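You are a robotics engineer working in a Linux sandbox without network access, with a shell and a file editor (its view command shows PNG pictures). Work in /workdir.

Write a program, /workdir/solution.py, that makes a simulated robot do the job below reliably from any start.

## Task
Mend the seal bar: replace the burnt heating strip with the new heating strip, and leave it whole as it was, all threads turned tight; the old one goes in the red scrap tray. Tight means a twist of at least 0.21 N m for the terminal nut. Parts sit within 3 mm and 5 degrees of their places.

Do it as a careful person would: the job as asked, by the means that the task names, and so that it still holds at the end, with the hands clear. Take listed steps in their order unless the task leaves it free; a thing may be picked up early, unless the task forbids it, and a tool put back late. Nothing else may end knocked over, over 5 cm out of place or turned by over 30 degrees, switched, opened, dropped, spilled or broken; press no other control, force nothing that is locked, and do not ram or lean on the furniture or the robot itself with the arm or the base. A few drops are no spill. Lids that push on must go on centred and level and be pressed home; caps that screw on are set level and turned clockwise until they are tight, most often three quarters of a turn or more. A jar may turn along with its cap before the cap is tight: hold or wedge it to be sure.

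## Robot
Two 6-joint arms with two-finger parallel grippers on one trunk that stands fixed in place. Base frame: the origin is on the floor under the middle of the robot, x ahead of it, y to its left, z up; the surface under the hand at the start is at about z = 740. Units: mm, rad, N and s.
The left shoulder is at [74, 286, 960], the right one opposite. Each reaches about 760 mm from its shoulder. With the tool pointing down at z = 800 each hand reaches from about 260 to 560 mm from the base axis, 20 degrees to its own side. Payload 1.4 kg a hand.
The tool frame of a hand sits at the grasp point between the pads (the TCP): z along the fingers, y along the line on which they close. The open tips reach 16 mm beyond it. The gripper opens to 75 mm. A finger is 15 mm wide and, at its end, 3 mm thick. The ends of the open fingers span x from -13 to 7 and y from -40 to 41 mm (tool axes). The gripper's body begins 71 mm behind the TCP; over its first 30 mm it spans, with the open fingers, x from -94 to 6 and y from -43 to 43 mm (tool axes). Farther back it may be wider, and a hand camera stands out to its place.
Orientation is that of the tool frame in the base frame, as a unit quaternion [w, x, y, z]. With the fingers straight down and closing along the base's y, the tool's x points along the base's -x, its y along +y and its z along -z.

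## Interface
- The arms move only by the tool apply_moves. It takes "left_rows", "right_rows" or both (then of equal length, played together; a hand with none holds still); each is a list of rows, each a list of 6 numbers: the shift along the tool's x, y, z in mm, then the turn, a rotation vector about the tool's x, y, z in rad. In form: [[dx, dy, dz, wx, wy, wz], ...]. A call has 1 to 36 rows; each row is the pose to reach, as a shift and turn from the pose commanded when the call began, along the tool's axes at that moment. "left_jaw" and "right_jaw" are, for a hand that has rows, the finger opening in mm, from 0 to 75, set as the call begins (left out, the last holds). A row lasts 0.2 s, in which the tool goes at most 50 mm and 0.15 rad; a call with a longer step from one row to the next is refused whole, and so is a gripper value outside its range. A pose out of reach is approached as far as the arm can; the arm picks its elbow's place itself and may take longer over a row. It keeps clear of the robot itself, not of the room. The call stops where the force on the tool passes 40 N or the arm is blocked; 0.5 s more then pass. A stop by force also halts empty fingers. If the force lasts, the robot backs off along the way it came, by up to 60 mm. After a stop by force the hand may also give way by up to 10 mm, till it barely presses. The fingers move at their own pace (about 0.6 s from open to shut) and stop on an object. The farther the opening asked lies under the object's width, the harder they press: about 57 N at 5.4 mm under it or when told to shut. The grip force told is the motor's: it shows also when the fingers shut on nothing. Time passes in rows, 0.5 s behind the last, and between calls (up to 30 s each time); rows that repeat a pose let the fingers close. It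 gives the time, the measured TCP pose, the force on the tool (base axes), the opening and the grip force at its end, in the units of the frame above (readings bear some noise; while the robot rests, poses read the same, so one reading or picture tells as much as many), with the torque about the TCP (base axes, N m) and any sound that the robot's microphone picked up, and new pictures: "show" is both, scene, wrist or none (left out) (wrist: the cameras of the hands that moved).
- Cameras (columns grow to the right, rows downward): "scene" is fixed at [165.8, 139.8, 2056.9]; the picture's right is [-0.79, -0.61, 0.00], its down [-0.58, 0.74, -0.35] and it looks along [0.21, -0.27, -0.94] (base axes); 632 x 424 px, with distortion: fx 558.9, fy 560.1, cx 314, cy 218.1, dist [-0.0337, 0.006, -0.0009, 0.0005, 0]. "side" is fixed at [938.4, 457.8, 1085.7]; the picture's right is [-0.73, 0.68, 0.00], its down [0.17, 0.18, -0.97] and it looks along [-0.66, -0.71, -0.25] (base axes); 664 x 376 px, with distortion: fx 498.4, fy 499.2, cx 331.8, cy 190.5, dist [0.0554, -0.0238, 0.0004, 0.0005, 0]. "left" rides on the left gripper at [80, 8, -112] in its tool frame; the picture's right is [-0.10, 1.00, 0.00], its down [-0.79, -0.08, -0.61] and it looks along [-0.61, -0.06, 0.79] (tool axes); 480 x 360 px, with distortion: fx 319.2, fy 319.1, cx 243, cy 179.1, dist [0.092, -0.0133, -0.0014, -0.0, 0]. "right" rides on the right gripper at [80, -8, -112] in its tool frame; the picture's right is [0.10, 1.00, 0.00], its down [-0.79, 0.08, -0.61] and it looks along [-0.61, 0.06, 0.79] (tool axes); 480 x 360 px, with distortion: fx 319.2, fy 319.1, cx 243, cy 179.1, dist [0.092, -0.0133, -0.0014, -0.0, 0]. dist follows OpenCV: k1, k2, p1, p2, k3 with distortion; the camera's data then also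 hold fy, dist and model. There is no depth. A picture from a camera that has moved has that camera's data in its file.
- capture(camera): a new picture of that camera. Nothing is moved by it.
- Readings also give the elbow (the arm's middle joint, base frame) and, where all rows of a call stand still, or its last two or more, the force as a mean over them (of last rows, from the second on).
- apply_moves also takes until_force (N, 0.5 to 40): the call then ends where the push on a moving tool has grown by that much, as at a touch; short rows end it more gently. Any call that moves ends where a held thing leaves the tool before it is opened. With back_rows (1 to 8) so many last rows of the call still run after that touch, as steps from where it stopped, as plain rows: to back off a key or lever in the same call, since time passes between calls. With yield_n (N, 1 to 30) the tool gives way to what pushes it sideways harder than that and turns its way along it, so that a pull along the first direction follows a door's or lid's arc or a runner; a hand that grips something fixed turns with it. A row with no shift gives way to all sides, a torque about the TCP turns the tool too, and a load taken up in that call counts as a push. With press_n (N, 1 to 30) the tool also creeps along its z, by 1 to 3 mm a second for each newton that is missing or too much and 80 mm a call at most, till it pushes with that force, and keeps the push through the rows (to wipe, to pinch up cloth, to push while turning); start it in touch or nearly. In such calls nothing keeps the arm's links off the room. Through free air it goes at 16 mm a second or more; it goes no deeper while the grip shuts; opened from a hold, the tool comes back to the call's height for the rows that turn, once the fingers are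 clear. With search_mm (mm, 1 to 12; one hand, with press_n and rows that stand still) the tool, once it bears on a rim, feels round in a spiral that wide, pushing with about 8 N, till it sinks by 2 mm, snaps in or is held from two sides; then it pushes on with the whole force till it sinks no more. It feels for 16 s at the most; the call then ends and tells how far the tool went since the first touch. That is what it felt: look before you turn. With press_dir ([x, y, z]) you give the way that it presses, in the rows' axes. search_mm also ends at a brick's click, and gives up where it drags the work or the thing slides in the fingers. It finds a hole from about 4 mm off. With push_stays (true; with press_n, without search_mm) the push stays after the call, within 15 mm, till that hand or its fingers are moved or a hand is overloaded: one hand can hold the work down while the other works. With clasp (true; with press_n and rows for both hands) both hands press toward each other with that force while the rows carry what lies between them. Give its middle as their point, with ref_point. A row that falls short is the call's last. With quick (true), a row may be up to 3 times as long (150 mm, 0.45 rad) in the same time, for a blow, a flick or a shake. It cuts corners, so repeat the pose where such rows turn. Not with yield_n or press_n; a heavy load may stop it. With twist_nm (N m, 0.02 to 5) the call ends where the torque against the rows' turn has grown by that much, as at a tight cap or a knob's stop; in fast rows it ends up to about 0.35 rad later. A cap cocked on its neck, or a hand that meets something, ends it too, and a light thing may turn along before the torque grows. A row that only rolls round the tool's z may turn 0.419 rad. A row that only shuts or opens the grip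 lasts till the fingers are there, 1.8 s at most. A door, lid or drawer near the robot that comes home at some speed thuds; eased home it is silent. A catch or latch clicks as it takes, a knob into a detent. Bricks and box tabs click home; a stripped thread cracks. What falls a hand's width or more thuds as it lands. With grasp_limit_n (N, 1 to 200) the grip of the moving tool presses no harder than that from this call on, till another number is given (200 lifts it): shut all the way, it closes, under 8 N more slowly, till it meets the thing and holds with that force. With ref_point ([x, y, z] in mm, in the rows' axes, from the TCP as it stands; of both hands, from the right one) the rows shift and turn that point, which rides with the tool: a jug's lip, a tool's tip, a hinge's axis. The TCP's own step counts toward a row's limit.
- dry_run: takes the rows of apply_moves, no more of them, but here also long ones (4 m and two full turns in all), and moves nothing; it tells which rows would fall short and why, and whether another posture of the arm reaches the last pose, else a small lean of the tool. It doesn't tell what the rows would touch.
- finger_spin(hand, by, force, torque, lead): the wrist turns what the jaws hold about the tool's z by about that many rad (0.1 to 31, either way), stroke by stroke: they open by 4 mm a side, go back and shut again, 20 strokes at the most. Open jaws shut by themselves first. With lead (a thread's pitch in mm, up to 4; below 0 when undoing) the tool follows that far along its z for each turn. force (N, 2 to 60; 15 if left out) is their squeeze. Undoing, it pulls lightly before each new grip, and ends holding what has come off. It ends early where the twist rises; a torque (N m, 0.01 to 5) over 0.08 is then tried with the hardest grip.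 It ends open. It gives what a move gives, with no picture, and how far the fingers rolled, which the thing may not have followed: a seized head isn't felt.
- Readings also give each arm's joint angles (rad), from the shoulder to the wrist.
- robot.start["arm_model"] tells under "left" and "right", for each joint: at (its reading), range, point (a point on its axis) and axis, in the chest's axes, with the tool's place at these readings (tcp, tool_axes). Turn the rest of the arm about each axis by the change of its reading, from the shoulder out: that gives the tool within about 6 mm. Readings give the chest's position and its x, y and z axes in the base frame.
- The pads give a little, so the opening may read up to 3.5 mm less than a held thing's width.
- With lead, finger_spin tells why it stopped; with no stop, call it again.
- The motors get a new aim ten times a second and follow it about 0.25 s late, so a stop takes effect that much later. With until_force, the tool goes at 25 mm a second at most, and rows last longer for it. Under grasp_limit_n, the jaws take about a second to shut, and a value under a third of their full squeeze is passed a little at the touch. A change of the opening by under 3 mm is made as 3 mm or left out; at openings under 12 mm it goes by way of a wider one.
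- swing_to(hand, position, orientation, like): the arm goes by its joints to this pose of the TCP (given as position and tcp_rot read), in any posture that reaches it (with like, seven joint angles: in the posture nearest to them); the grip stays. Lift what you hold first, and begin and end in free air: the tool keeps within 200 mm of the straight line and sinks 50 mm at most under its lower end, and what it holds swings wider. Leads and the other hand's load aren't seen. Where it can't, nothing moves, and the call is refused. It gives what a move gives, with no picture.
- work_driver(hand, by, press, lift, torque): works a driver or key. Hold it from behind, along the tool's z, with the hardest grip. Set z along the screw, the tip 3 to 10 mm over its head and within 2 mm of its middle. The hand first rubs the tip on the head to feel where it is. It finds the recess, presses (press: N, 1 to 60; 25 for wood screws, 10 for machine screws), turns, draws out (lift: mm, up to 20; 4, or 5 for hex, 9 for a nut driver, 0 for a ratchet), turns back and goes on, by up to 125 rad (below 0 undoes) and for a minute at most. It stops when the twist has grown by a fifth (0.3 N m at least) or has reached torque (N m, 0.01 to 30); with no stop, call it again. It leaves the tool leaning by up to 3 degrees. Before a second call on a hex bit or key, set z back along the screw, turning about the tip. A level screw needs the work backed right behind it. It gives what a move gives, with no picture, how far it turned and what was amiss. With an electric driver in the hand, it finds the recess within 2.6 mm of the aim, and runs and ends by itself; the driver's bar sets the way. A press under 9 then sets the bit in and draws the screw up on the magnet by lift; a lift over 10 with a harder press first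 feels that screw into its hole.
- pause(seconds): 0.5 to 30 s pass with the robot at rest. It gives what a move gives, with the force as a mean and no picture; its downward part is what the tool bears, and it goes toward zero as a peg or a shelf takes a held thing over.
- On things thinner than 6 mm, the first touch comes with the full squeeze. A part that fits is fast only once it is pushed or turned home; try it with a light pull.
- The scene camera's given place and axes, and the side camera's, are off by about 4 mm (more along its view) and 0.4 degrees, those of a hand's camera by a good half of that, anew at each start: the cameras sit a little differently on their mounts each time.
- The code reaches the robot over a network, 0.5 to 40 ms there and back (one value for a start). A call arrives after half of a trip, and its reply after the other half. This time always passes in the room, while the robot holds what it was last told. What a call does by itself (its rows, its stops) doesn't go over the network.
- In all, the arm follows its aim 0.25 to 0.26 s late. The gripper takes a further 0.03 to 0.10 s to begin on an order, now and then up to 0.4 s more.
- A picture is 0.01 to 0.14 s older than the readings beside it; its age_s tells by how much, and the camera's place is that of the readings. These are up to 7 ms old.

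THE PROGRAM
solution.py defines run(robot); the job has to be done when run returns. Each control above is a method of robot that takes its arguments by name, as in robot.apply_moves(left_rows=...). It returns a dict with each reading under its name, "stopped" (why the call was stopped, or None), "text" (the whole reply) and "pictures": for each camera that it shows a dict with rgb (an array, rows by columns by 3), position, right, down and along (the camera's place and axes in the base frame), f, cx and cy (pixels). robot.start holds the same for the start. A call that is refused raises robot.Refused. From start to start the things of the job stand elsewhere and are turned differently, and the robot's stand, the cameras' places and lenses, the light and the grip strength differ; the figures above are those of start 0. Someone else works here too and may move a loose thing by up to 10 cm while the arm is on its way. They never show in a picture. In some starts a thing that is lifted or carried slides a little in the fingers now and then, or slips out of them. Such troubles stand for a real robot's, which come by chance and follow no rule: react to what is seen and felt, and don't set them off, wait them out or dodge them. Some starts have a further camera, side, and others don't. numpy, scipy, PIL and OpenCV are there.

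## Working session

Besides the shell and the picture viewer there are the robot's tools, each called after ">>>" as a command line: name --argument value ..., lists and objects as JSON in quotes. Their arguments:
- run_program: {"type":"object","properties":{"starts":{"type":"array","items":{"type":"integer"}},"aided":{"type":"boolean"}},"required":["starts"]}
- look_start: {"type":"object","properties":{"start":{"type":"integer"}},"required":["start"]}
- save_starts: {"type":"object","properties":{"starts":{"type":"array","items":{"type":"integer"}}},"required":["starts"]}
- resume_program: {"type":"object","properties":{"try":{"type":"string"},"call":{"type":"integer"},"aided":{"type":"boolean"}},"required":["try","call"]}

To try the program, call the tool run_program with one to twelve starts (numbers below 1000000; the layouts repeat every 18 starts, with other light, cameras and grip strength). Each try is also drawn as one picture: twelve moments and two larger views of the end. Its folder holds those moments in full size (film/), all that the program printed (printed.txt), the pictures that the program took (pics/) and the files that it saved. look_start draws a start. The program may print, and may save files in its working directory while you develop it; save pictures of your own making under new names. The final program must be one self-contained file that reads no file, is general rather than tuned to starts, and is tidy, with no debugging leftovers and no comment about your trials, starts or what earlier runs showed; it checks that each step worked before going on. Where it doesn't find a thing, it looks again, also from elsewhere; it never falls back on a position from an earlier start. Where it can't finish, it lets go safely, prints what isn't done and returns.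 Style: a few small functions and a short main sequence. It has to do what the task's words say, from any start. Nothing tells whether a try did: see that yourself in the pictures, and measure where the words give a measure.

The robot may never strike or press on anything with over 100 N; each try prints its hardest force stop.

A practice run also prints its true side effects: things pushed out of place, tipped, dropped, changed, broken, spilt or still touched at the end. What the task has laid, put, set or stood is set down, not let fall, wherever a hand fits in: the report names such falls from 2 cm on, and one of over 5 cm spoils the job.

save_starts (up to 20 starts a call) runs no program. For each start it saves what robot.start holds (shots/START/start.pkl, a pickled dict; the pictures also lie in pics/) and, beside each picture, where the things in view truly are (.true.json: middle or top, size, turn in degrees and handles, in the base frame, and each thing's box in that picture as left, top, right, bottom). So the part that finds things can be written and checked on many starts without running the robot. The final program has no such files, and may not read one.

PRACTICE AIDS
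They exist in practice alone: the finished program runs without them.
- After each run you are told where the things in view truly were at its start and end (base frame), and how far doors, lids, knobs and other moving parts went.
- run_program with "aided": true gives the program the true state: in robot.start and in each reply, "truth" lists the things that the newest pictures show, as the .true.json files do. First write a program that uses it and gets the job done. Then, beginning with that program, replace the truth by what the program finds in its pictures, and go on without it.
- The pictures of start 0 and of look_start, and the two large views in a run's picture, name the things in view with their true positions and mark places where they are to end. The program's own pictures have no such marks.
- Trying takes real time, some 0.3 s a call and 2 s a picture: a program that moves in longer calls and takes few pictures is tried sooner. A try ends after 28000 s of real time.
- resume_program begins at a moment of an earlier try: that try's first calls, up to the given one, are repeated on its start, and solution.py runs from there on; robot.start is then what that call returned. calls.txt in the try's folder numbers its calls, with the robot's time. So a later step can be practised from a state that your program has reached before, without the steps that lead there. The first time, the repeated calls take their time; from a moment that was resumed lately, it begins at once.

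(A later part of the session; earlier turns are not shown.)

```bash
cd /workdir/dev; sed -n 520,1000p main.py
```

```text
            give = inv(J.T @ J + 9 * np.eye(6))
            step = give @ J.T @ miss
            step += give[2] / give[2, 2] * max(0, self.STRETCHED - q[2] - step[2])
            q = np.clip(q + step / max(1, 2 * np.abs(step).max()), *self.limits.T)
        return q, norm(miss)

    def bearing(self, p):
        return np.arctan2(p[1] - self.points[0, 1], p[0] - self.points[0, 0])

    def strain(self, T, heights):
        """How badly a pose of the tool suits the arm: stretched, twisted, or near the robot, its idle hand or things."""
        corners, bearing, wrist = carry(T, self.HULL), self.bearing(T[:3, 3]), carry(T, (0, 0, -200))[:2]
        backwards = (flat(yaw=-bearing) @ T)[1, 1] < -0.3
        far = norm(wrist - self.points[0, :2]) > 540 or norm([wrist, T[:2, 3]] - self.other.berth, axis=1).min() < 180
        room = min(norm(corners[0, :2] - self.points[0, :2]) - 80, (np.abs(corners) - BEAM).max(1).min())
        ahead = (np.abs(T[:3, 3]) - BEAM)[:2].max()
        if backwards or far or room < 0 or ahead < 10:
            return np.inf
        q, miss = self.solve(T, np.array([bearing * self.axes[0, 2], 0.6, 1.4, 1.0, np.pi / 2, 0]), 6)
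        q, miss = self.solve(self.misread(T, q), q, 6)
        if miss > 0.5 or (np.abs(q[:, None] - self.limits) < 0.17).any():
            return np.inf
        overlap = (heights[cell_of(corners)] + 5 - corners[:, 2]).max()
        close = max(0, 1 - room / 30) ** 2 * 2 + (max(0, 75 - ahead) / 70) ** 2 + 2 * self.hazards[cell_of(corners)].max()
        return 6 * max(0, 1.2 - q[2]) ** 2 + 0.15 * q[5] ** 2 + close + (overlap > 0) * (3 + overlap / 4)

    def effort(self, T, heights):
        """The strain of working at a pose and of hovering over it."""
        strain = self.strain(T, heights)
        return strain if strain == np.inf else strain + 0.3 * min(15, self.strain(up(T, TABLE + CARRY + 25 - T[2, 3]), heights))

    def read(self, reply):
        """Takes in the readings of a reply and gives the angles of the motors."""
        def get(name):
            return np.array(reply[f"{self.side}_{name}"], float)
        T = pose(get("position"), Rotation.from_quat(np.roll(get("tcp_rot"), -1)).as_matrix())
        motors = self.solve(T, get("joint angles")[self.JOINTS])[0]
        self.link = np.clip(self.link, motors[0] - self.PLAY, motors[0] + self.PLAY)
        self.q, self.opening, self.twist = np.r_[self.link, motors[1:]], float(get("opening")), get("moment")[2]
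        self.place_load()
        return motors

    def halt(self, reply):
        """After a stop the robot aims at about where the arm has got to; what that is off by has to be learnt anew."""
        self.aim, self.gain = self.read(reply), 0.6

    def state(self, q):
        """The posture, the count of moves and how each source of error moves the tool."""
        T, J = self.chain(q)
        weight = (levered(T[:3, :3] @ (-5, 0, -110)) @ J)[2] / 100
        sources = np.c_[J, J * weight, levered(T[:3, 3] - [400, 0, TABLE]), block_diag(T[:3, :3], T[:3, :3])]
        return q[None], np.array([self.moves]), sources[None]

    def where(self):
        return nudge(self.chain(self.q)[0], self.errors.mean(self.state(self.q)))

    def misread(self, T, q):
        """The pose that is read when the tool is truly at T, in a posture near q."""
        return nudge(T, -self.errors.mean(self.state(q)))

    def place_load(self):
        if self.load:
            self.load.place = self.where() @ self.hold

    def pinches(self):
        """Whether the fingers are shut on something of the width that they were after."""
        return -3.5 < self.opening - self.width < 0.7

    def holds(self):
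        return self.load is not None and abs(self.opening - self.width) < 4

    def unload(self, place):
        """Notes that the load now rests at the place, and gives it."""
        part, self.load = self.load, None
        part.place, part.astray = place, False
        return part

    def holding(self, place, z=0.0, spot=(0, 0), rise=0.0, sway=0.0):
        """The pose of the tool that has the load z over a place and at a spot along that place's axes. The far end of a
        long load is higher by `rise` and to the side by `sway`."""
        tail = self.load.tail
        turn = np.array([0, -rise, sway]) / (2 * tail or np.inf)
        return up(place, z) @ pose((spot[0] - tail, spot[1], 0), turn) @ flat(tail) @ inv(self.hold)

    def hand(self):
        T = self.where()
        return [Part("finger", FINGERS[s], T @ flat(y=s * self.opening / 2)) for s in ENDS] + [Part("palm", PALM, T)]

    def polar(self, T):
        """A pose as its bearing, its heading from there, and the shift and turn that are left without these two."""
        bearing = self.bearing(T[:3, 3])
        T = inv(flat(*self.points[0], bearing)) @ T
        heading = np.arctan2(-T[0, 1], T[1, 1])
        return np.r_[bearing, heading, T[:3, 3], gap(flat(yaw=-heading) @ T, DOWN)[3:]]

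    def poses(self, rows):
        """The poses whose polar forms are the rows."""
        bearing, heading = (Rotation.from_rotvec(rows[:, [k]] * (0, 0, 1)) for k in (0, 1))
        T = np.tile(np.eye(4), (len(rows), 1, 1))
        T[:, :3, :3] = (bearing * heading * Rotation.from_rotvec(rows[:, 5:])).as_matrix()
        T[:, :3, 3] = self.points[0] + bearing.apply(rows[:, 2:5])
        return T @ DOWN

    def route(self, start, goal, spine=((0, 0, 0),)):
        """The cost of the best way between two poses, and the poses that it leads through. To get past things that may be
        tall, the hand is drawn towards the shoulder. A long load, given by points along it, stays level and off the robot."""
        ends, best = np.array([self.polar(start), self.polar(goal)]), (np.inf, [])
        inner = ends * np.repeat([1, len(spine) > 1], [5, 3])
        inner[:, 2], inner[:, 4] = 190 + 150 * norm(inner[:, 5:], axis=1), TABLE + 160 - self.points[0, 2]
        for share in np.linspace(0, 1, 6):
            via = ends + share * (inner - ends)
            way = self.poses(np.concatenate(np.linspace([ends[0], *via], [*via, ends[1]], 16, axis=1)))
            points = np.r_[self.HULL, spine] @ way[:, :3, :3].transpose(0, 2, 1) + way[:, None, :3, 3]
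            if share > best[0] or share and (np.abs(points[:, len(self.HULL):, :2]) + 25 < BEAM[:2]).all(2).any():
                break
            cost = share + (self.hazards[cell_of(points[1:])] * norm(np.diff(points, axis=0), axis=2)).max(1).sum() / 15
            if cost < best[0]:
                best = cost, self.poses(via) if share else []
        return best

    def track(self, goals, pace):
        """The joint angles along a way through the goals that curves round the shoulder."""
        T, q, path = self.where(), self.q, []
        for goal in goals:
            start, end, v = self.polar(T), self.polar(goal), gap(goal, T)
            count = int(max(norm(v[:3]) / pace, norm(v[3:]) / 0.14, abs(sum((end - start)[:2])) / 0.14)) + 1
            for point in self.poses(np.linspace(start, end, count + 1)[1:]):
                for _ in range(2):
                    q, miss = self.solve(self.misread(point, q), q)
                if miss > 15:
                    raise Mishap(f"the {self.side} arm cannot reach its goal")
                path.append(q)
            T = goal
        return path

    def led(self, path):
        """Adds to each joint the lead that its friction asks for."""
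        reach = norm(self.where()[:2, 3] - self.points[0, :2])
        slack = np.array([6.5, 3 + 0.025 * reach, 7, 5, 5.7, 5.3]) * 1e-3
        lead, aims = np.clip(self.aim - self.bias - self.q, -slack, slack), []
        for before, q in zip([self.q] + path, path):
            lead = np.clip(lead + (q - before) / 0.0015 * slack, -slack, slack)
            aims.append(q + lead + self.bias)
        return aims

    def split(self, a, b):
        v = gap(self.chain(a)[0], self.chain(b)[0])
        if norm(v[:3]) < 48 and norm(v[3:]) < 0.148:
            return [b]
        return self.split(a, (a + b) / 2) + self.split((a + b) / 2, b)

    def send(self, aims, **options):
        """Plays the aims of the joints as rows. Gives why they were stopped, if they were."""
        while aims:
            steps = [q for a, b in zip([self.aim] + aims, aims) for q in self.split(a, b)]
            back, batch, aims = inv(self.chain(self.aim)[0]), steps[:36], steps[36:]
            rows = [gap(back @ self.chain(q)[0], np.eye(4)).round(7).tolist() for q in batch]
            reply = self.robot.apply_moves(**{f"{self.side}_rows": rows}, **options)
            self.moves += 1
            if reply["stopped"]:
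                self.halt(reply)
                self.other.halt(reply)
                return reply["stopped"]
            if "out of reach" in reply["text"]:
                self.halt(reply)
                continue
            for self.aim in batch:
                self.link = np.clip(self.link, self.aim[0] - 2 * self.PLAY, self.aim[0] + 2 * self.PLAY)
            self.read(reply)
        return None

    def move(self, *goals, pace=35.0, jaw=None, twist=None):
        """Sets the fingers, if asked to, and then passes through the goals. Only a given twist may cut that short."""
        path, options = self.track(goals, pace), {}
        if jaw is not None:
            options[f"{self.side}_jaw"] = float(jaw)
        if twist:
            options["twist_nm"] = twist
        stopped = self.send([self.aim] * (jaw is not None) + self.led(path), **options)
        if stopped and not twist:
            raise Mishap(stopped)
        return path

    def goto(self, *goals, **options):
        """A move through free air, from which the arm also learns how it sags."""
        before = self.q
        target = self.move(*goals, **options)[-1]
        self.bias += self.gain * np.clip(target - self.q, -0.012, 0.012) * (np.abs(self.q - before) > 0.004)
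        self.gain = max(0.2, 0.75 * self.gain)

    def travel(self, goal, **options):
        """A move over the bench that keeps clear of what may be tall."""
        load = [carry(self.hold, self.load.spine)] if self.load else []
        self.goto(*self.route(self.where(), goal, *load)[1], goal, **options)

    def rise(self, pace=20.0):
        """Straight up, till the fingertips or what they hold can pass over everything on the bench."""
        lowest = self.load.corners()[:, 2].min() if self.load else self.where()[2, 3] - 15
        if lowest < TABLE + CARRY - 5:
            self.move(up(self.where(), TABLE + CARRY - lowest), pace=pace)

    def folded(self, bearing):
        return flat(*self.points[0, :2], 0, bearing) @ pinch((190, 0, TABLE + 250))

    def tuck(self, aside=0.0):
        """Folds the arm up near its shoulder, out of the way of the other arm and of the scene camera."""
        self.rise()
        bearing = self.waiting - aside * np.sign(self.points[0, 1])
        self.goto(self.folded(self.bearing(self.where()[:3, 3])), self.folded(bearing), pace=45)
        self.aside = aside

    def picture(self):
        """Takes a picture by the hand's camera. The fingertips in the first one tell how the camera sits."""
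        self.view = View(self.robot.capture(camera=self.side)["pictures"][self.side], self.where() @ self.mount)
        if not self.errors.errors:
            T, hand = self.where(), self.hand()
            frame = pose(self.view.place[:3, 3], T[:3, :3])
            motion, share, _ = fit(self.view, hand[:2], hand[2:], frame, leeway(2.5, 2.5, 2.5, 0, 0, 0))
            if share > 0.35:
                self.mount = inv(motion @ T) @ self.view.place
                self.view.place = T @ self.mount

    def doubt(self):
        return 2 * self.errors.doubt(self.state(self.q)) + leeway(0.5, 0.5, 0.5, 0.15, 0.15, 0.15)

    def learn(self, seen, info, doubt):
        """Takes in the pose at which the tool was seen, given a doubt about the things that showed it."""
        noise = 2 * inv(info + inv(leeway(50, 50, 50, 10, 10, 10))) + leeway(0.18, 0.18, 0.18, 0.08, 0.08, 0.08)
        self.errors.learn(self.state(self.q), gap(seen, self.chain(self.q)[0]), noise + doubt)
        self.place_load()
        self.view.place = self.where() @ self.mount

    def orient(self, firm, slack, others):
        """Corrects the arm by the firm parts in the last picture; the slack ones help to find them. Tells whether they
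        were seen clearly."""
        T, others, doubt = self.where(), others + self.hand(), self.doubt()
        wide = 6 * doubt + leeway(2, 2, 2, 0.7, 0.7, 0.7) if self.errors.errors else doubt
        rough, share, _ = wary_fit(self.view, firm + slack, others, pose(T[:3, 3]), doubt, wide, 0.04)
        firm, slack = ([part.moved(rough) for part in parts] for parts in (firm, slack))
        fine, sure, info = fit(self.view, firm, slack + others, pose((rough @ T)[:3, 3]), leeway(3, 3, 3, 1, 1, 1), 0)
        clear = min(share, sure) > SEEN and max(share, sure) > CLEAR
        if clear:
            self.learn(inv(fine @ rough) @ T, info, 0)
        return clear

    def sight(self, movers, others, doubt, tries=600, least=SEEN):
        """Fits standing parts to the last picture and shares the misfit out between the arm's error and the parts'
        place. Gives the motion that corrects that place, or None if the picture does not show them."""
        T, place = self.where(), movers[0].place
        there, back = levered(place[:3, 3] - T[:3, 3]), levered(T[:3, 3] - place[:3, 3])
        both = doubt + there @ self.doubt() @ there.T
        motion, share, info = fit(self.view, movers, others + self.hand(), pose(place[:3, 3]), both, tries)
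        if share < least:
            return None
        self.learn(nudge(T, -back @ gap(motion @ place, place)), there.T @ info @ there, back @ doubt @ back.T)
        free = np.diag(doubt) > np.diag(leeway(0.2, 0.2, 0.2, 0.01, 0.01, 0.01))
        return nudge(place, gap(self.where() @ inv(T) @ motion @ place, place) * free) @ inv(place)

    def sight_load(self, others):
        """Finds how the load sits in the fingers; it may have slid down. The pitch of a long load does not show."""
        def tried(slide):
            motion, share, _ = wary_fit(self.view, [self.load.moved(slide)], others, slide @ pads, firm, slid, 0.15)
            return motion @ slide, share

        T, others = self.where(), others + self.hand()
        if not self.holds():
            raise Mishap(f"the {self.load.name} has left the fingers")
        self.load.place, pads = T @ self.gripped, T @ flat(z=12)
        firm, slid = leeway(1, 0.4, 0.5, 0.4, 0.4, 0.4), leeway(2.5, 0.4, 3, 0.5, 0.5 if self.load.tail else 5, 0.5)
        motion, share = tried(np.eye(4))
        if share < CLEAR or gap(motion @ pads, pads)[2] > 3:
            lower = max((tried(flat(z=-drop)) for drop in (7, 14)), key=lambda found: found[1])
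            motion, share = lower if lower[1] > min(share + 0.15, 0.6) else (motion, share)
        if share > SEEN:
            self.hold = inv(T) @ motion @ self.load.place
            if norm(gap(motion @ pads, pads)[:3]) > 3:
                self.gripped = self.hold
        self.place_load()


# ---------------------------------------------------------------- the bench

class Bench:
    """What is on the bench, and what the arms can do with it."""

    def __init__(self, robot):
        self.robot, self.arms = robot, [Arm(robot, "left", 0.0), Arm(robot, "right", -1.45)]
        self.arms[1].other, self.arms[0].other = self.arms
        self.top, self.jig, self.bar = Part("bench top", [], np.eye(4)), Part("jig", JIG), Part("seal bar", BAR)
        self.tray, self.rest = Part("scrap tray", TRAY), Part("strip rest", REST)
        self.new = Part("new strip", NEW_STRIP, span=(338, 14), grips=lengthwise([-134], -5),
                        spare=lengthwise([-50, 50, 134], -5), seat=flat(z=36), rims=(STUD_TOP, SHANK), tail=STUD)
        self.old = Part("burnt strip", OLD_STRIP, span=(338, 14), grips=lengthwise([-40, 40, 100], -4.5),
                        spare=lengthwise([-134, 134], -4.5), seat=flat(z=36), tail=STUD)
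        self.cover = Part("cover", COVER, falls=[(90, 0), (-90, 0), (180, 0)], span=(288, 22), grips=lengthwise([-120], 4),
                          spare=lengthwise([-40, 40, 120], 4), core=(0, 0, 8), seat=flat(z=27), rims=[40], tail=144)
        self.clamps = [Part("end clamp", CLAMP, turns=1, falls=[(90, 0), (-90, 0), (180, 0), (0, -90)], span=(39, 26),
                            grips=[((2, 0, 2), 0), ((2, 0, 2), np.pi)], core=(6.5, 0, 7),
                            spare=[((6.5, 0, 2), np.pi / 2), ((6.5, 0, 2), -np.pi / 2)],
                            seat=flat(end * STUD, 0, 40, np.pi * (end > 0)), rims=(STUD_TOP, SHANK)) for end in ENDS]
        self.nuts = [Part("terminal nut", NUT, turns=12, falls=[(0, 35), (0, 90), (0, 180)], span=(28, 28),
                          grips=[((0, 0, 2.5), 0)], core=(0, 0, 10.5),
                          seat=flat(end * STUD, 0, SHANK), rims=[STUD_TOP]) for end in ENDS]
        self.mounted = [self.bar, self.old, self.cover, *self.clamps, *self.nuts]
        self.parts, self.strange, self.at_first = [], np.zeros(MAP.shape[:2]), None
        self.attempt, self.dice = 0, np.random.default_rng(0)

    def but(self, *parts):
        return [part for part in self.parts if part not in parts]

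    def whim(self):
        """A random cost that makes a step go another way after it has failed twice."""
        return 0.6 * max(0, self.attempt - 1) * self.dice.random()

    def heights(self, *ignored):
        """For each cell of the map, the top of the highest thing within 30 mm; unknown things count as tall."""
        top = TABLE + 100.0 * self.strange
        for part in self.but(*ignored):
            for solid in part.solids:
                corners, inside = carry(part.place, solid.corners), np.zeros(top.shape, np.uint8)
                cv2.fillConvexPoly(inside, cv2.convexHull(np.int32(np.column_stack(cell_of(corners)[::-1]))), 1)
                top = np.maximum(top, inside * corners[:, 2].max())
        return cv2.dilate(top, cv2.getStructuringElement(cv2.MORPH_ELLIPSE, (2 * int(30 / CELL) + 1,) * 2))

    def cramped(self, arm):
        """For each cell of the map, the share of its surroundings that is taken up by other things or hard to reach."""
        reach = norm(MAP - arm.points[0, :2], axis=2)
        hard = np.pad((self.heights() > TABLE + CARRY)[1:-1, 1:-1], 1, constant_values=True) | (abs(reach - 390) > 190)
        return cv2.GaussianBlur(np.float32(hard), (0, 0), 70 / CELL, borderType=cv2.BORDER_REPLICATE)

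    def tops(self, points, ignored):
        """The height of whatever stands at each of the points."""
        depth = cast(pose((0, 0, TABLE + 5e4), (np.pi, 0, 0)), self.but(ignored), points[:, :2] * (1, -1) / 5e4)[0]
        return TABLE + np.maximum(0, 5e4 - depth)

    def spots(self, part):
        """The places at which a part can lie on a free patch of the bench."""
        room = distance_transform_edt(np.pad(self.heights(part)[1:-1, 1:-1] == TABLE, 1)) * CELL > (3 if part.tail else 14)
        spots = [flat(*p, TABLE, k * np.pi / 8) for p in MAP[::10, ::10][room[::10, ::10]] for k in range(16)]
        return [spot for spot in spots if room[cell_of(carry(spot, part.spine))].all()]

    # ------------------------------------------------------------ looking

    def overviews(self):
        """Pictures of the whole bench by the scene camera: with the idle arms tucked away, and with them elsewhere."""
        for aside in (0.0, 0.7, 0.0):
            for arm in self.arms:
                if not arm.load and arm.aside != aside:
                    arm.tuck(aside)
            yield View(self.robot.capture(camera="scene")["pictures"]["scene"])

    def find(self, movers, near=None, views=()):
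        """Finds parts anywhere on the bench, or near a place: in the pictures given, or else in new ones."""
        others, stand = self.but(*movers), Part("stand", STAND, np.eye(4))
        odds = MAP[..., 0] > 0 if near is None else norm(MAP - near[:2, 3], axis=2) < 150
        for view in chain(views, self.overviews()):
            worth, motion = max(search(view, movers, [*others, stand], odds), key=lambda f: f[0], default=(0, None))
            if worth > 0.55:
                for part in movers:
                    part.place = motion @ part.place
                self.parts = others + movers
                return
        raise Mishap(f"the {movers[0].name} is not to be seen")

    def survey(self):
        for part in self.mounted:
            part.place = up(part.seat, TABLE)
        self.jig.place, self.tray.place, self.rest.place, self.new.place = (flat(z=TABLE + z) for z in (0, 0, 0, 14))
        views = list(self.overviews())
        for movers in [self.jig, *self.mounted], [self.tray], [self.new]:
            self.find(movers, views=views)
        self.find([self.rest], self.new.place, views)
        self.at_first = views, [part.at(part.place.copy()) for part in self.parts]
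        self.chart(np.any([view.bare() for view in views], axis=0))

    def chart(self, bare):
        """Maps what is neither bare bench nor a known part. Where that is wide and not in front of the bench, it may be tall."""
        self.strange = cv2.morphologyEx(np.uint8(~bare & (self.heights() == TABLE)), cv2.MORPH_OPEN, np.ones((3, 3))) > 0
        tall = depth_in(self.strange & np.maximum.accumulate(depth_in(bare) > 10)) > 15
        for arm in self.arms:
            arm.hazards = np.maximum((depth_in(tall) + 55) / 40, 0) ** 2

    def look(self, arm, *targets):
        """Takes a picture by the hand, and by it corrects the arm, the bar, the targets and the load. Tells whether the
        bar was seen clearly."""
        arm.picture()
        firm = [part for part in self.mounted if part is self.bar or part in self.nuts and part not in targets]
        slack = [part for part in self.mounted if part not in firm and (part.tail or part not in targets)]
        clear = arm.orient([self.jig, *firm], slack, self.but(self.jig, *firm, *slack))
        if not arm.errors.errors:
            raise Mishap(f"the {arm.side} hand does not see the jig")
        if clear:
            centred = self.jig.place @ inv(self.bar.place)    # the bar has a little play in its jig
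            motion = arm.sight([part.moved(centred) for part in firm], self.but(*firm), loose(0.8, 0.3), 0, CLEAR)
            for part in self.mounted if motion is not None else []:
                part.place = motion @ centred @ part.place
        for part in targets:
            if part in self.clamps and part in self.mounted:
                swivels = [self.bar.place @ part.seat @ turn for turn in YAWS]
                part.place = self.likeliest(arm, part, self.doubt(part), swivels)[0]
            self.pin(arm, part, self.doubt(part), FAINT if part.fallen() else SEEN)
            if part in self.mounted:
                part.place[2, 3] = max(part.place[2, 3], TABLE + part.seat[2, 3])
        if arm.load:
            arm.sight_load(self.but(arm.load))
        return clear

    def doubt(self, part, mm=4):
        """How far a part may be from where it is thought to be."""
        if part in self.mounted and part in self.nuts:
            return leeway(0.5, 0.5, 2, 0, 0, 0)
        axes = block_diag(flat(yaw=heading_of(part.place))[:3, :3], part.place[:3, :3])
        if part in self.mounted and part is self.cover:
            return axes @ leeway(6, 1.5, 0.1, 0, 0, 0.7) @ axes.T
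        if part.astray:
            return axes @ leeway(mm, mm, mm / 2, 8, *((3, 1.5) if part.tail else (8, 8))) @ axes.T
        return loose(1.5 if part in self.mounted else mm, 10 if part in self.clamps + self.nuts else 0.7)

    def likeliest(self, arm, part, doubt, guesses):
        """The place near one of the guesses at which a part fits the hand's last picture best, and how well it does."""
        def tried(T):
            motion, share, _ = fit(arm.view, [part.at(T)], self.but(part) + arm.hand(), pose(T[:3, 3]), doubt)
            return motion @ T, share - 0.03 * (part in self.mounted) * norm(gap(T, part.place)[3:])

        return max(map(tried, guesses), key=lambda found: found[1])

    def pin(self, arm, part, doubt, least):
        """Corrects the place of a part by the hand's last picture."""
        motion = arm.sight([part], self.but(part), doubt, 600, least)
        part.lost = motion is None
        if part.lost:
            raise Mishap(f"the {part.name} is not seen at its place")
        part.place = motion @ part.place

    def vantages(self, arms, part, points, away):
        """Arms and their poses for a look at one of some points of a part, the best first. It shows best from its side,
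        except for the end of a long one."""
        heights, views = self.heights(), []
        for arm, p, heading, lean in product(arms, carry(part.place, points), np.linspace(-1.2, 1.2, 5), LEANS[:5]):
            T = pinch(p, arm.bearing(p) + heading, lean) @ flat(30, 0, -away)
            askance = lean ** 4 if part.tail else 1 - abs(T[:3, 1] @ part.place[:3, 0]) + abs(lean - 0.5)
            views.append((arm.strain(T, heights) + askance + 0.6 * (arm.aside is not None) + self.whim(), arm, T))
        return [(arm, T) for cost, arm, T in sorted(views, key=lambda view: view[0]) if cost < np.inf]

    def peer(self, part, points):
        """Looks from some way off at one of some points of a part. Gives the arm."""
        for arm, T in self.vantages(self.arms, part, points, 100)[:3]:
            with suppress(Mishap):
                self.use(arm, T[:3, 3])
                arm.travel(T, jaw=45)
                self.look(arm)
                return arm
        raise Mishap(f"neither hand can look at the {part.name}")

    def hanging(self, part):
        """The ways in which a small part near a stud may hang aslant on its tip."""
        tips = [self.bar.place @ up(clamp.seat, STUD_TOP - 6 - clamp.seat[2, 3]) for clamp in self.clamps]
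        slants = [flat(yaw=yaw) @ pose(turn=(roll, 0.65, 0)) for yaw, roll in product(np.linspace(-0.6, 0.6, 5), repeat=2)]
        return [tip @ slant for tip in tips for slant in slants if not part.tail and norm((tip - part.place)[:2, 3]) < 50]

    def examine(self, part):
        """Finds how a part lies that may have fallen over or onto something."""
        for least in SEEN, CLEAR if self.attempt < 3 else SEEN:
            arm = self.peer(part, [np.add(part.core, (0.85 * end * part.tail, 0, 0)) for end in ENDS])
            below = self.tops(carry(part.place, np.concatenate([solid.edges[:, 0] for solid in part.solids])), part)
            levels = np.unique(np.percentile(below, (10, 60, 97), method="nearest").round())
            middle = flat(*carry(part.place, part.core)[:2], 0, heading_of(part.place))
            guesses = [part.resting(middle @ turn @ rest @ pose(-np.array(part.core)), z)
                       for turn, rest, z in product(YAWS[:1] if part.tail else YAWS, part.rests, levels)]
            last, part.astray = part.place, False
            part.place, level_share = self.likeliest(arm, part, self.doubt(part, 7), guesses)
            if levels.max() > TABLE:
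                part.astray = True
                place, share = self.likeliest(arm, part, self.doubt(part, 7), [last, part.place, *guesses, *self.hanging(part)])
                part.astray = share > level_share + 0.08
                part.place = place if part.astray else part.place
            self.pin(arm, part, self.doubt(part, 7), least)

    def use(self, arm, p):
        """Clears the way for an arm to work at p. The first time, it learns its errors by looking at the jig."""
        self.withdraw(arm)
```

```bash
cd /workdir/dev; sed -n 1000,1500p main.py
```

```text
        self.withdraw(arm)
        arm.rise()
        if arm.aside is not None:
            arm.goto(arm.folded(np.clip(arm.bearing(p) * arm.axes[0, 2], 0, 1) * arm.axes[0, 2]), pace=45, jaw=45)
        arm.aside = None
        if not arm.errors.errors:
            for _, T in self.vantages([arm], self.bar, [(x, 0, 30) for x in (-130, 130)], 140)[:3]:
                with suppress(Mishap):
                    arm.travel(T)
                    return self.look(arm)

    # ------------------------------------------------------------ taking and putting

    def crowding(self, part, T):
        """How much stands where the fingers have to go to take the part, or between them."""
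        half = part.width(inv(part.place) @ T) / 2
        points = carry(T, [(x, side * y, z) for z in range(14, -70, -7) for x in (6, 0.9 * z - 21)
                           for y in np.linspace(half - 6, half + 15 - z / 4, 5) for side in ENDS])
        room = np.maximum(points[:, 2] - 3, part.corners()[:, 2].min() + 2) - self.tops(points, part)
        return np.sqrt(-0.5 * room[room < 0].sum())

    def plan(self, part, support, places):
        """The easiest way to move a part to one of the places on a support: its cost, the arm, the grip, the turn of the
        part and the number of the place."""
        def awkward(T, cramped):    # a long part had better not be swung round
            way, swing = norm((T - part.place)[:2, 3]), abs(T[:3, 0] @ part.place[:3, 1])
            return way / 1000 + (part.tail * swing / 35 if part.tail else 3 * cramped[cell_of(T[:3, 3])])

        def ranked(cramped):
            return sorted((awkward(T, cramped), k) for k, T in enumerate(places))

        heights, places = self.heights(part), [support.place @ place for place in places]
        best, ways = (np.inf,), {arm: ranked(self.cramped(arm)) for arm in self.arms}
        grips = part.grips if support is self.bar or part in self.mounted else [*part.grips, *part.spare]
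        for lean, arm, (point, heading) in product([*LEANS, *TILTS[:2]], self.arms, grips):
            grip = pinch(point, heading, lean)
            cost, turn = min(((arm.effort(part.place @ t @ grip, heights), t) for t in part.turns), key=lambda c: c[0])
            cost += lean ** 2 + 8 * (lean < 0) + 0.1 * (arm.aside is not None) + self.whim()
            cost += self.crowding(part, part.place @ turn @ grip)
            for way, k in ways[arm]:
                if cost + way >= best[0]:
                    break
                total = cost + way + arm.effort(places[k] @ grip, heights)
                if total < best[0]:
                    total += arm.route(part.place @ turn @ grip, places[k] @ grip, carry(inv(grip), part.spine))[0]
                best = min(best, (total, arm, grip, turn, k), key=lambda option: option[0])
        if best[0] == np.inf:
            raise Mishap(f"neither arm can move the {part.name}")
        return best

    def cost(self, part, support, places):
        with suppress(Mishap):
            return self.plan(part, support, places)[0]
        return np.inf

    def approach(self, arm, part, grip):
        """Brings the open fingers round the part, looking on the way."""
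        self.use(arm, part.place[:3, 3])
        high, arm.width = up(part.place @ grip @ flat(z=-40), 20), part.width(grip)
        arm.travel(up(high, max(0, TABLE + CARRY + 15 - high[2, 3])), jaw=arm.width + 16)
        self.look(arm, part)
        arm.goto(up(part.place @ grip, 18), pace=20)
        self.look(arm, part)
        goal = part.place @ grip
        arm.goto(goal, pace=6)
        sag = gap(goal, arm.where())[2]
        if sag > 3:    # a stretched arm may come to rest too low
            arm.move(up(goal, 18), up(goal, sag - 1.5), pace=6)

    def take(self, arm, part, grip):
        self.approach(arm, part, grip)
        arm.move(jaw=0)
        part.lost = not arm.pinches()
        if part.lost:
            raise Mishap(f"the fingers missed the {part.name}")
        offset = gap(inv(arm.where()) @ part.place @ grip, np.eye(4)) * [1, 0, 1, 0, 1, 0]
        arm.hold = arm.gripped = nudge(np.eye(4), offset) @ inv(grip)
        arm.load, part.lay = part, part.place
        self.mounted = [other for other in self.mounted if other is not part]
        arm.rise(pace=7)
        self.look(arm)

    def let_go(self, arm, part):
        """Opens the fingers and looks whether the part stays at its place, or how it has tipped."""
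        arm.move(arm.where())
        arm.move(up(arm.where(), 25), pace=10, jaw=arm.width + 16)
        if part.fallen():
            self.examine(part)
        else:
            self.look(arm, part)

    def put(self, arm, support, place):
        """Sets the load down at a place on the support. What has to end under the beam is slid there, tail first."""
        def over(height, slid=1.0):
            return arm.holding(support.place @ place, height, (way * (1 - slid), 0), 25 * (way > 0 and height > 10))

        goal = support.place @ place
        way = max(0, BEAM[0] + 15 - carry(goal, (-arm.load.tail, 0, 0))[0]) / max(goal[0, 0], 0.5)
        arm.travel(over(CARRY - 5, 0))
        arm.goto(over(30, 0), pace=20)
        self.look(arm, *([support] if support is self.tray and way < 60 else []))    # from farther ahead it is out of view
        arm.goto(over(16, 0), over(16), pace=15)
        arm.move(over(10), over(-4), pace=3)
        if norm(gap(arm.where(), over(0))[:3]) > 45:
            part, heights = arm.load, self.heights(arm.load)
            spot = min(self.spots(part), key=lambda T: arm.effort(arm.holding(T), heights) + self.whim(), default=part.lay)
            part.refuge = self.top, spot
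            raise Mishap(f"the {part.name} has not got to its place")
        self.let_go(arm, arm.unload(support.place @ place))

    def offset(self, part, seat):
        """Where a part, or the tail of a long one, is from a seat on the bar."""
        return carry(inv(self.bar.place @ seat) @ part.place, (-part.tail, 0, 0)) + (part.tail, 0, 0)

    def poised(self, arm, seat, height, spot=(0, 0), far=None, sway=0.0):
        """The pose of the tool that has the load at a height over a seat on the bar. The far end of a long load stays
        clear of the rims unless its height is given."""
        far = max(arm.load.rims[0], height) + 8 if far is None else far
        return arm.holding(self.bar.place @ seat, height, spot, far - height, sway)

    def tap(self, arm, seat, rim, last, spot):
        """Lifts the load over a rim, lowers it at another spot and tells where from the rim's middle it is then read."""
        arm.move(*[self.poised(arm, seat, rim + z, xy) for z, xy in ((4.5, last), (4.5, spot), (-6.5, spot))], pace=4)
        return self.offset(arm.load, up(seat, rim))

    def sink(self, arm, seat, rim, last, middle):
        """Taps round the middle till the load sinks below a rim, and gives the spot where it did. Where the rim is felt
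        to be higher than thought, the seat is raised to match."""
        for spot in TAPS + middle:
            felt, last = self.tap(arm, seat, rim, last, spot), spot
            if felt[2] < -3.4 and norm(felt[:2]) < (8 if arm.load.tail else BESIDE):
                return spot
            seat[2, 3] += max(felt[2], 0)
        raise Mishap(f"the {arm.load.name} does not go on")

    def descend(self, arm, seat, floor):
        """Feels the load's way down to the floor over its seat. A first tap beside the mark tells the true level. A long
        part goes tail first, as the camera shows that end; its far end sways as it sinks, till it catches."""
        part = arm.load
        backwards, sideways = (inv(self.bar.place @ seat) @ arm.where())[:2, :2].T
        middle = -ALOOF * backwards
        spot = middle + 6.5 * sideways
        seat = up(seat, max(-3, self.tap(arm, seat, part.rims[0], spot, spot)[2]))
        for rim in part.rims:
            spot = middle = self.sink(arm, seat, rim, spot, middle)
        if part.tail:
            arm.move(*[self.poised(arm, seat, 2.5 + (rim - 8) * 0.8 ** k, spot + (np.sin(1.3 * k), 0),
                                   (part.rims[0] + 8) * (1 - k / 32), 5 * np.sin(0.8 * k) * np.sin(0.1 * k) ** 0.5)
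                       for k in range(32)])
            arm.move(self.poised(arm, seat, -1.5, spot, far=-1), pace=5)
        else:    # a clamp is kept off the cover's end
            arm.move(self.poised(arm, seat, floor - 3.5, spot - (2.5 * (part in self.clamps), 0)), pace=3)
        arm.picture()
        arm.sight_load(self.but(part))
        if self.offset(part, seat)[2] > floor + (5 if part.tail else 2.7):
            raise Mishap(f"the {part.name} does not go down")
        if part in self.nuts and self.look(arm) and norm(self.offset(part, seat)[:2]) > BESIDE:
            raise Mishap("the nut has gone down beside its stud")

    def thread(self, arm, seat):
        """Brings the load over a stud, or the cover over the strip, and leaves it on its seat."""
        part, floor = arm.load, NUT_TURNS * (arm.load in self.nuts)
        arm.travel(self.poised(arm, seat, CARRY + 5 - seat[2, 3]))
        self.look(arm)
        arm.goto(self.poised(arm, seat, part.rims[0] + (16 if part is self.cover else 8)), pace=12)
        if not self.look(arm):
            raise Mishap("the bar is not seen clearly")
        self.descend(arm, seat, floor)
        self.mounted.append(arm.unload(up(self.bar.place @ seat, floor)))
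        if part is self.cover:
            self.centre(arm, seat)
        self.let_go(arm, part)
        if part is self.cover and abs(self.offset(part, seat)[0] - ALOOF) > 1.5 + 0.2 * self.attempt:
            raise Mishap("the cover is not midway between the studs")
        if part.tail:
            self.check_far_end(part)

    def centre(self, arm, seat):
        """Slides the cover on the bar till it leaves room for both clamps."""
        for _ in range(4):
            self.look(arm, self.cover)
            miss, before = self.offset(self.cover, seat)[:2] - (ALOOF, 0), arm.where()
            if abs(miss[0]) < 0.8:
                break
            arm.move(pose(-self.cover.place[:3, :2] @ miss) @ before)
            self.cover.place = flat(*gap(arm.where(), before)[:2]) @ self.cover.place

    def check_far_end(self, part):
        arm = self.peer(part, [(part.tail - 10, 0, 0)])
        level, caught = leeway(1.5, 1, 0.7, 0.3, 0.1, 0.2), leeway(1.5, 1, 0.7, 2, 3, 1)
        motion = wary_fit(arm.view, [part], self.but(part) + arm.hand(), part.place @ flat(-part.tail), level, caught, 0.12)[0]
        if 2 * part.tail * (motion @ part.place)[2, 0] > 9:
            raise Mishap(f"the far end of the {part.name} is not down")

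    def transfer(self, part, support, places):
        """Moves a part to one of the places on the support."""
        self.retrieve(part)
        _, arm, grip, turn, k = self.plan(part, support, places)
        part.place = part.place @ turn
        if support is not self.bar:
            part.refuge = support, places[k]
        elif part not in self.mounted:
            part.refuge = self.top, part.place
        self.take(arm, part, grip)
        if support is self.bar:
            self.thread(arm, places[k])
        else:
            self.put(arm, support, places[k])

    def deliver(self, part, support, place):
        """Moves a part to a place on the support. One that lies badly for that is first laid more handily."""
        self.retrieve(part)
        places = [place @ turn for turn in part.turns]
        direct = self.cost(part, support, places)
        if direct > 7:
            least, arm, grip = self.plan(part.at(support.place @ place), support, places)[:3]
            heights = self.heights(part)
            spots = [spot for spot in self.spots(part) if arm.effort(spot @ grip, heights) < 2]
            if self.cost(part, self.top, spots) + least + 3 < direct:
                self.transfer(part, self.top, spots)
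        self.transfer(part, support, places)

    def park(self, part):
        """Lays a part on the bench. The cover may also go on the strip rest, on the side that the new strip leaves free."""
        spots = self.spots(part)
        if part is self.cover:
            side = -np.sign((inv(self.rest.place) @ self.new.place)[1, 3])
            spots += [self.rest.place @ flat(0, 25 * side, 14) @ turn for turn in part.turns]
        self.transfer(part, self.top, spots)

    def scrapped(self):
        return not self.old.lost and (np.abs(carry(inv(self.tray.place), self.old.corners())) < (187, 39, 20)).all()

    def scrap(self):
        if not self.scrapped():
            self.deliver(self.old, self.tray, flat(z=5))
        with suppress(Mishap):
            self.find([self.tray], self.tray.place)
        if not self.scrapped():
            raise Mishap("the burnt strip is not in the tray")

    def refit(self, part):
        self.deliver(part, self.bar, part.seat)

    # ------------------------------------------------------------ the nuts

    def sweep(self, nut, way):
        """The arm that can turn the nut farthest, and the grips of one stroke. That runs anticlockwise for the way 1
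        and clockwise for -1."""
        heights, options = self.heights(), []
        for arm, lean in product(self.arms, LEANS):
            point = (0, 0, 8.5 + 3 * lean)    # high enough for the fingers to miss the clamp
            grips = [pinch(point, arm.bearing(nut.place[:3, 3]) + way * h, lean) for h in np.linspace(-1.2, 1.2, 19)]
            efforts = np.array([arm.effort(nut.place @ grip, heights) for grip in grips])
            runs = label(efforts < max(2, self.attempt))[0]
            for run in range(1, runs.max() + 1):
                steps = np.flatnonzero(runs == run)
                worth = len(steps) / 7 - efforts[steps].mean() - lean ** 2 - self.whim()
                options.append((worth, arm, grips[steps[0]:steps[-1] + 1]))
        _, arm, grips = max(options, key=lambda o: o[0], default=(0, None, []))
        if len(grips) < 4:
            raise Mishap("neither arm can turn the nut")
        return arm, grips

    def face(self, nut, way):
        """Brings a hand round the nut to turn it. The choice is made again once that arm knows its errors."""
        nut.place = pose(nut.place[:3, 3])
        for _ in range(2):
            arm, grips = self.sweep(nut, way)
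            self.use(arm, nut.place[:3, 3])
        for grip in grips[-1], grips[len(grips) // 2]:
            arm.travel(up(nut.place @ grip, 38), jaw=nut.span[1] + 16)
            self.look(arm, nut)
        self.approach(arm, nut, self.deepened(nut, grips)[0])
        return arm, grips

    def deepened(self, nut, grips):
        """The higher the nut stands over its clamp, the deeper the fingers may take it."""
        return [up(grip, -0.7 * (nut.place[2, 3] - TABLE - nut.seat[2, 3])) for grip in grips]

    def stroke(self, arm, nut, grips, twist=None):
        """Shuts the fingers on the nut and turns it through the grips. Near the end of the thread it is pressed down."""
        before, push = arm.where(), 2.0 if nut.undone > NUT_TURNS - 1.5 else 0.2
        arm.move(*[up(nut.place @ grip, -push) for grip in self.deepened(nut, grips[1:])], jaw=0, twist=twist)
        if not arm.pinches():
            raise Mishap("the fingers missed the nut")
        turns = gap(arm.where(), before)[5] / (2 * np.pi)
        nut.undone, nut.place = nut.undone + turns, up(nut.place, turns)
        nut.place[2, 3] = np.clip(nut.place[2, 3], TABLE + nut.seat[2, 3], TABLE + nut.seat[2, 3] + NUT_TURNS)

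    def swing_back(self, arm, nut, grips):
        """Opens the fingers and takes them back to the first grip, high enough to miss the clamp."""
        lifts = np.minimum(5, np.minimum(2.5 * np.arange(len(grips)), 1.5 * np.arange(len(grips))[::-1]))
        goals = [up(nut.place @ grip, lift) for grip, lift in zip(self.deepened(nut, grips[::-1]), lifts)]
        arm.move(*goals, jaw=arm.width + 12)

    def nut_height(self, arm, nut, *others):
        """Lets go of the nut and sees how far it stands over its seat. The other parts are looked at, too."""
        arm.move(up(arm.where(), 22), pace=10, jaw=arm.width + 16)
        self.look(arm, nut, *others)
        return nut.place[2, 3] - TABLE - nut.seat[2, 3]

    def unscrew(self, nut, turns):
        """Goes on till the nut is undone by so many turns in all."""
        arm, grips = self.face(nut, 1)
        self.stroke(arm, nut, grips)
        while nut.undone < turns:
            self.swing_back(arm, nut, grips)
            self.stroke(arm, nut, grips)
        height = self.nut_height(arm, nut)
        if height < turns - 2.5:
            nut.undone = height
            raise Mishap("the nut has not come up")

    def take_off(self, nut):
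        """Unscrews a nut and lays it aside. One that has gone missing in its last turn is off already."""
        if nut.undone < NUT_TURNS + (-1 if nut.lost else 0.1):
            self.unscrew(nut, NUT_TURNS + 0.5)
        self.park(nut)

    def askew(self, clamp):
        return abs(gap(clamp.place, self.bar.place @ clamp.seat)[5]) > np.radians(3)

    def straighten(self, clamp):
        """Takes a clamp by its lip, beside the nut, and turns it into line with the bar."""
        arm, grip = self.plan(clamp, self.bar, [clamp.seat])[1:3]
        self.approach(arm, clamp, flat(17) @ grip)
        clamp.place = self.bar.place @ clamp.seat
        arm.move(clamp.place @ flat(17) @ grip, jaw=0)
        self.let_go(arm, clamp)

    def creep(self, arm, nut, end):
        """Turns on in small steps, up to the grip `end` at most, and tells whether the nut has come tight. For a margin,
        it goes on for a few steps more unless the twist is ample."""
        T, twists, axis = arm.where(), [arm.twist], pose(nut.place[:3, 3])
        while twists[-1] < AMPLE and max(twists[:-3], default=0) < TIGHT:
            if max(twists) < TIGHT and gap(T, nut.place @ end)[5] < 0.04:
                return False
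            T = axis @ flat(yaw=-0.06) @ inv(axis) @ T
            arm.move(T)
            twists.append(arm.twist)
        arm.move(arm.where())
        return True

    def tighten(self, nut, clamp):
        if nut.lost and self.offset(nut, nut.seat)[2] > NUT_TURNS - 1:
            self.refit(nut)
        if self.askew(clamp):
            if nut.undone < 0.3:
                self.unscrew(nut, 0.3)
            self.straighten(clamp)
        arm, grips = self.face(nut, -1)
        while True:
            self.stroke(arm, nut, grips, twist=0.2)
            tight = self.creep(arm, nut, grips[-1])
            if tight or nut.undone < -3:
                break
            self.swing_back(arm, nut, grips)
        nut.undone, height = 0.0, self.nut_height(arm, nut, clamp)
        if height > 2.5 or not tight:
            nut.undone = height
            raise Mishap("the nut has not come tight")
        if self.askew(clamp):
            raise Mishap("the clamp has turned under the nut")

    # ------------------------------------------------------------ mishaps

    def withdraw(self, but=None):
        for arm in self.arms:
            if arm is not but and arm.aside != 0:
                arm.tuck()

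    def note_drop(self, arm):
        """A load that drops while it is lifted off its seat is expected back there. Any other is lost."""
        part, seat = arm.load, self.bar.place @ arm.load.seat
        part.lost = any(norm((T - seat)[:2, 3]) > 15 for T in (part.place, part.lay))
        arm.unload(part.lay)
        self.mounted += [] if part.lost else [part]

    def free_hands(self):
        """Opens the fingers. What they still hold is set down first, unless it has not come away at all."""
        for arm in self.arms:
            if arm.holds() and norm(gap(arm.load.place, arm.load.lay)[:3]) < 6:
                arm.load.undone = min(arm.load.undone, NUT_TURNS - 1)
                self.note_drop(arm)
            if arm.holds():
                support, place = arm.load.refuge
                arm.rise()
                if support.lost:
                    arm.travel(arm.holding(arm.load.lay, TABLE + CARRY - arm.load.lay[2, 3]))
                    support.lost = False
                    self.find([support], support.place)
                self.put(arm, support, place)
            elif arm.aside is None:
                if arm.load:
                    self.note_drop(arm)
                arm.move(jaw=max(45, arm.opening))

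    def track_down(self, part):
        """Finds a lost part by what has changed on the bench. If it shows nowhere, its last place is tried again."""
        def backdrop(z):
            return first.from_above(z) - first.drawn(parts, first.rays(z))[0] + first.drawn(others, first.rays(z))[0]

        (firsts, parts), last, mounted, others = self.at_first, part.place, self.mounted, self.but(part)
        self.mounted = [other for other in mounted if other is not part]
        odds = np.exp(-norm(MAP - last[:2, 3], axis=2) / 1200)
        for first, view in zip(firsts, self.overviews()):
            part.place = flat(z=TABLE)
            for place in [place for likeness, place in likely_places(view, [part], odds, backdrop) if likeness > 0.5][:2]:
                ray = carry(inv(view.place), place[:3, 3])
                depth = min(ray[2], *cast(view.place, others, ray[None, :2] / ray[2])[0])    # it may lie on something
                part.place = pose(carry(view.place, ray * depth / ray[2]), place[:3, :3])
                with suppress(Mishap):
                    return self.examine(part)
        self.mounted, part.place, part.lost, part.astray = mounted, last, False, False

    def retrieve(self, part):
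        """Finds a part that has dropped or was moved, and stands it upright."""
        if part.lost:
            self.track_down(part)
        for _ in range(5):
            if part.fallen() and not part.tail:
                self.tumble(part)
        part.lost = part.place[2, 2] < 0.8
        if part.lost:
            raise Mishap(f"the {part.name} lies the wrong way up")

    def clearing(self, arm, part, heights):
        """A free spot near the jig at which the hand can lean both ways."""
        def cost(spot):
            efforts = [min(20, arm.effort(spot @ pinch((0, 0, 6), 0, tilt), heights)) for tilt in TILTS[[0, -1]]]
            return sum(efforts) + norm((spot - self.jig.place)[:2, 3]) / 200

        ahead = [spot for spot in self.spots(part) if (flat(yaw=-arm.bearing(spot[:3, 3])) @ spot)[0, 0] > 0.8]
        return min((spot for spot in ahead if norm((spot - self.jig.place)[:2, 3]) < 350), key=cost, default=self.jig.place)

    def tumble(self, part):
        """Moves a fallen part to a free spot, and on the way turns it as far towards upright as the hand can lean."""
        heights, options = self.heights(part), []
        sides = [(part.place @ flat(yaw=k * np.pi / 6))[:3, 1] for k in range(0, 12, 1 if part in self.nuts else 3)]
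        for arm in self.arms:
            spot = self.clearing(arm, part, heights)
            efforts = [arm.effort(spot @ pinch((0, 0, 6), 0, tilt), heights) for tilt in TILTS]
            for side, before in product([side for side in sides if abs(side[2]) < 0.7], TILTS):
                T = pinch(carry(part.place, part.core) - (0, 0, 4), np.arctan2(-side[0], side[1]), before)
                cost = arm.effort(T, heights) + self.crowding(part, T) + 10 * abs(side[2]) + self.whim()
                for after, effort in zip(TILTS, efforts):
                    goal = spot @ pinch((0, 0, 0), 0, after) @ inv(T) @ part.place
                    tilt = np.arccos(np.clip(goal[2, 2], -1, 1))
                    falls_back = tilt > np.radians(105)
                    options.append((cost + effort + 4 * tilt + 4 * falls_back, arm, inv(part.place) @ T, goal))
        cost, arm, grip, goal = min(options, key=lambda option: option[0])
        if cost == np.inf:
            raise Mishap(f"neither arm can pick up the {part.name}")
        part.refuge = self.top, part.resting(goal, TABLE)
        self.take(arm, part, grip)
        self.put(arm, *part.refuge)

    def persist(self, step, *parts):
        """Does a step. After a mishap it frees the hands and starts the step over."""
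        for self.attempt in range(ATTEMPTS):
            try:
                if self.attempt:
                    self.free_hands()
                for arm in self.arms if self.attempt == 2 else []:
                    arm.rise()
                    arm.errors = Errors()
                return step(*parts)
            except Mishap as mishap:
                print(mishap)
        raise Mishap(f"giving up after {ATTEMPTS} attempts")


def steps_of(bench):
    steps = [("find the parts", bench.survey)]
    steps += [("take off a nut", bench.take_off, nut) for nut in bench.nuts]
    steps += [("take off a clamp", bench.park, clamp) for clamp in bench.clamps]
    steps += [("take off the cover", bench.park, bench.cover), ("scrap the burnt strip", bench.scrap)]
    steps += [("fit the new strip", bench.refit, bench.new), ("put the cover back", bench.refit, bench.cover)]
    steps += [("put a clamp back", bench.refit, clamp) for clamp in bench.clamps]
    for nut, clamp in zip(bench.nuts, bench.clamps):
        steps += [("put a nut back", bench.refit, nut), ("tighten it", bench.tighten, nut, clamp)]
    return steps


def run(robot):
    bench = Bench(robot)
    steps = steps_of(bench)
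    try:
        while steps:
            bench.persist(*steps[0][1:])
            steps.pop(0)
    except (Mishap, robot.Refused) as mishap:
        print(f"{mishap}; not done:", ", ".join(step[0] for step in steps))
    for finish in bench.free_hands, bench.withdraw:
        with suppress(Mishap, robot.Refused):
            finish()
```

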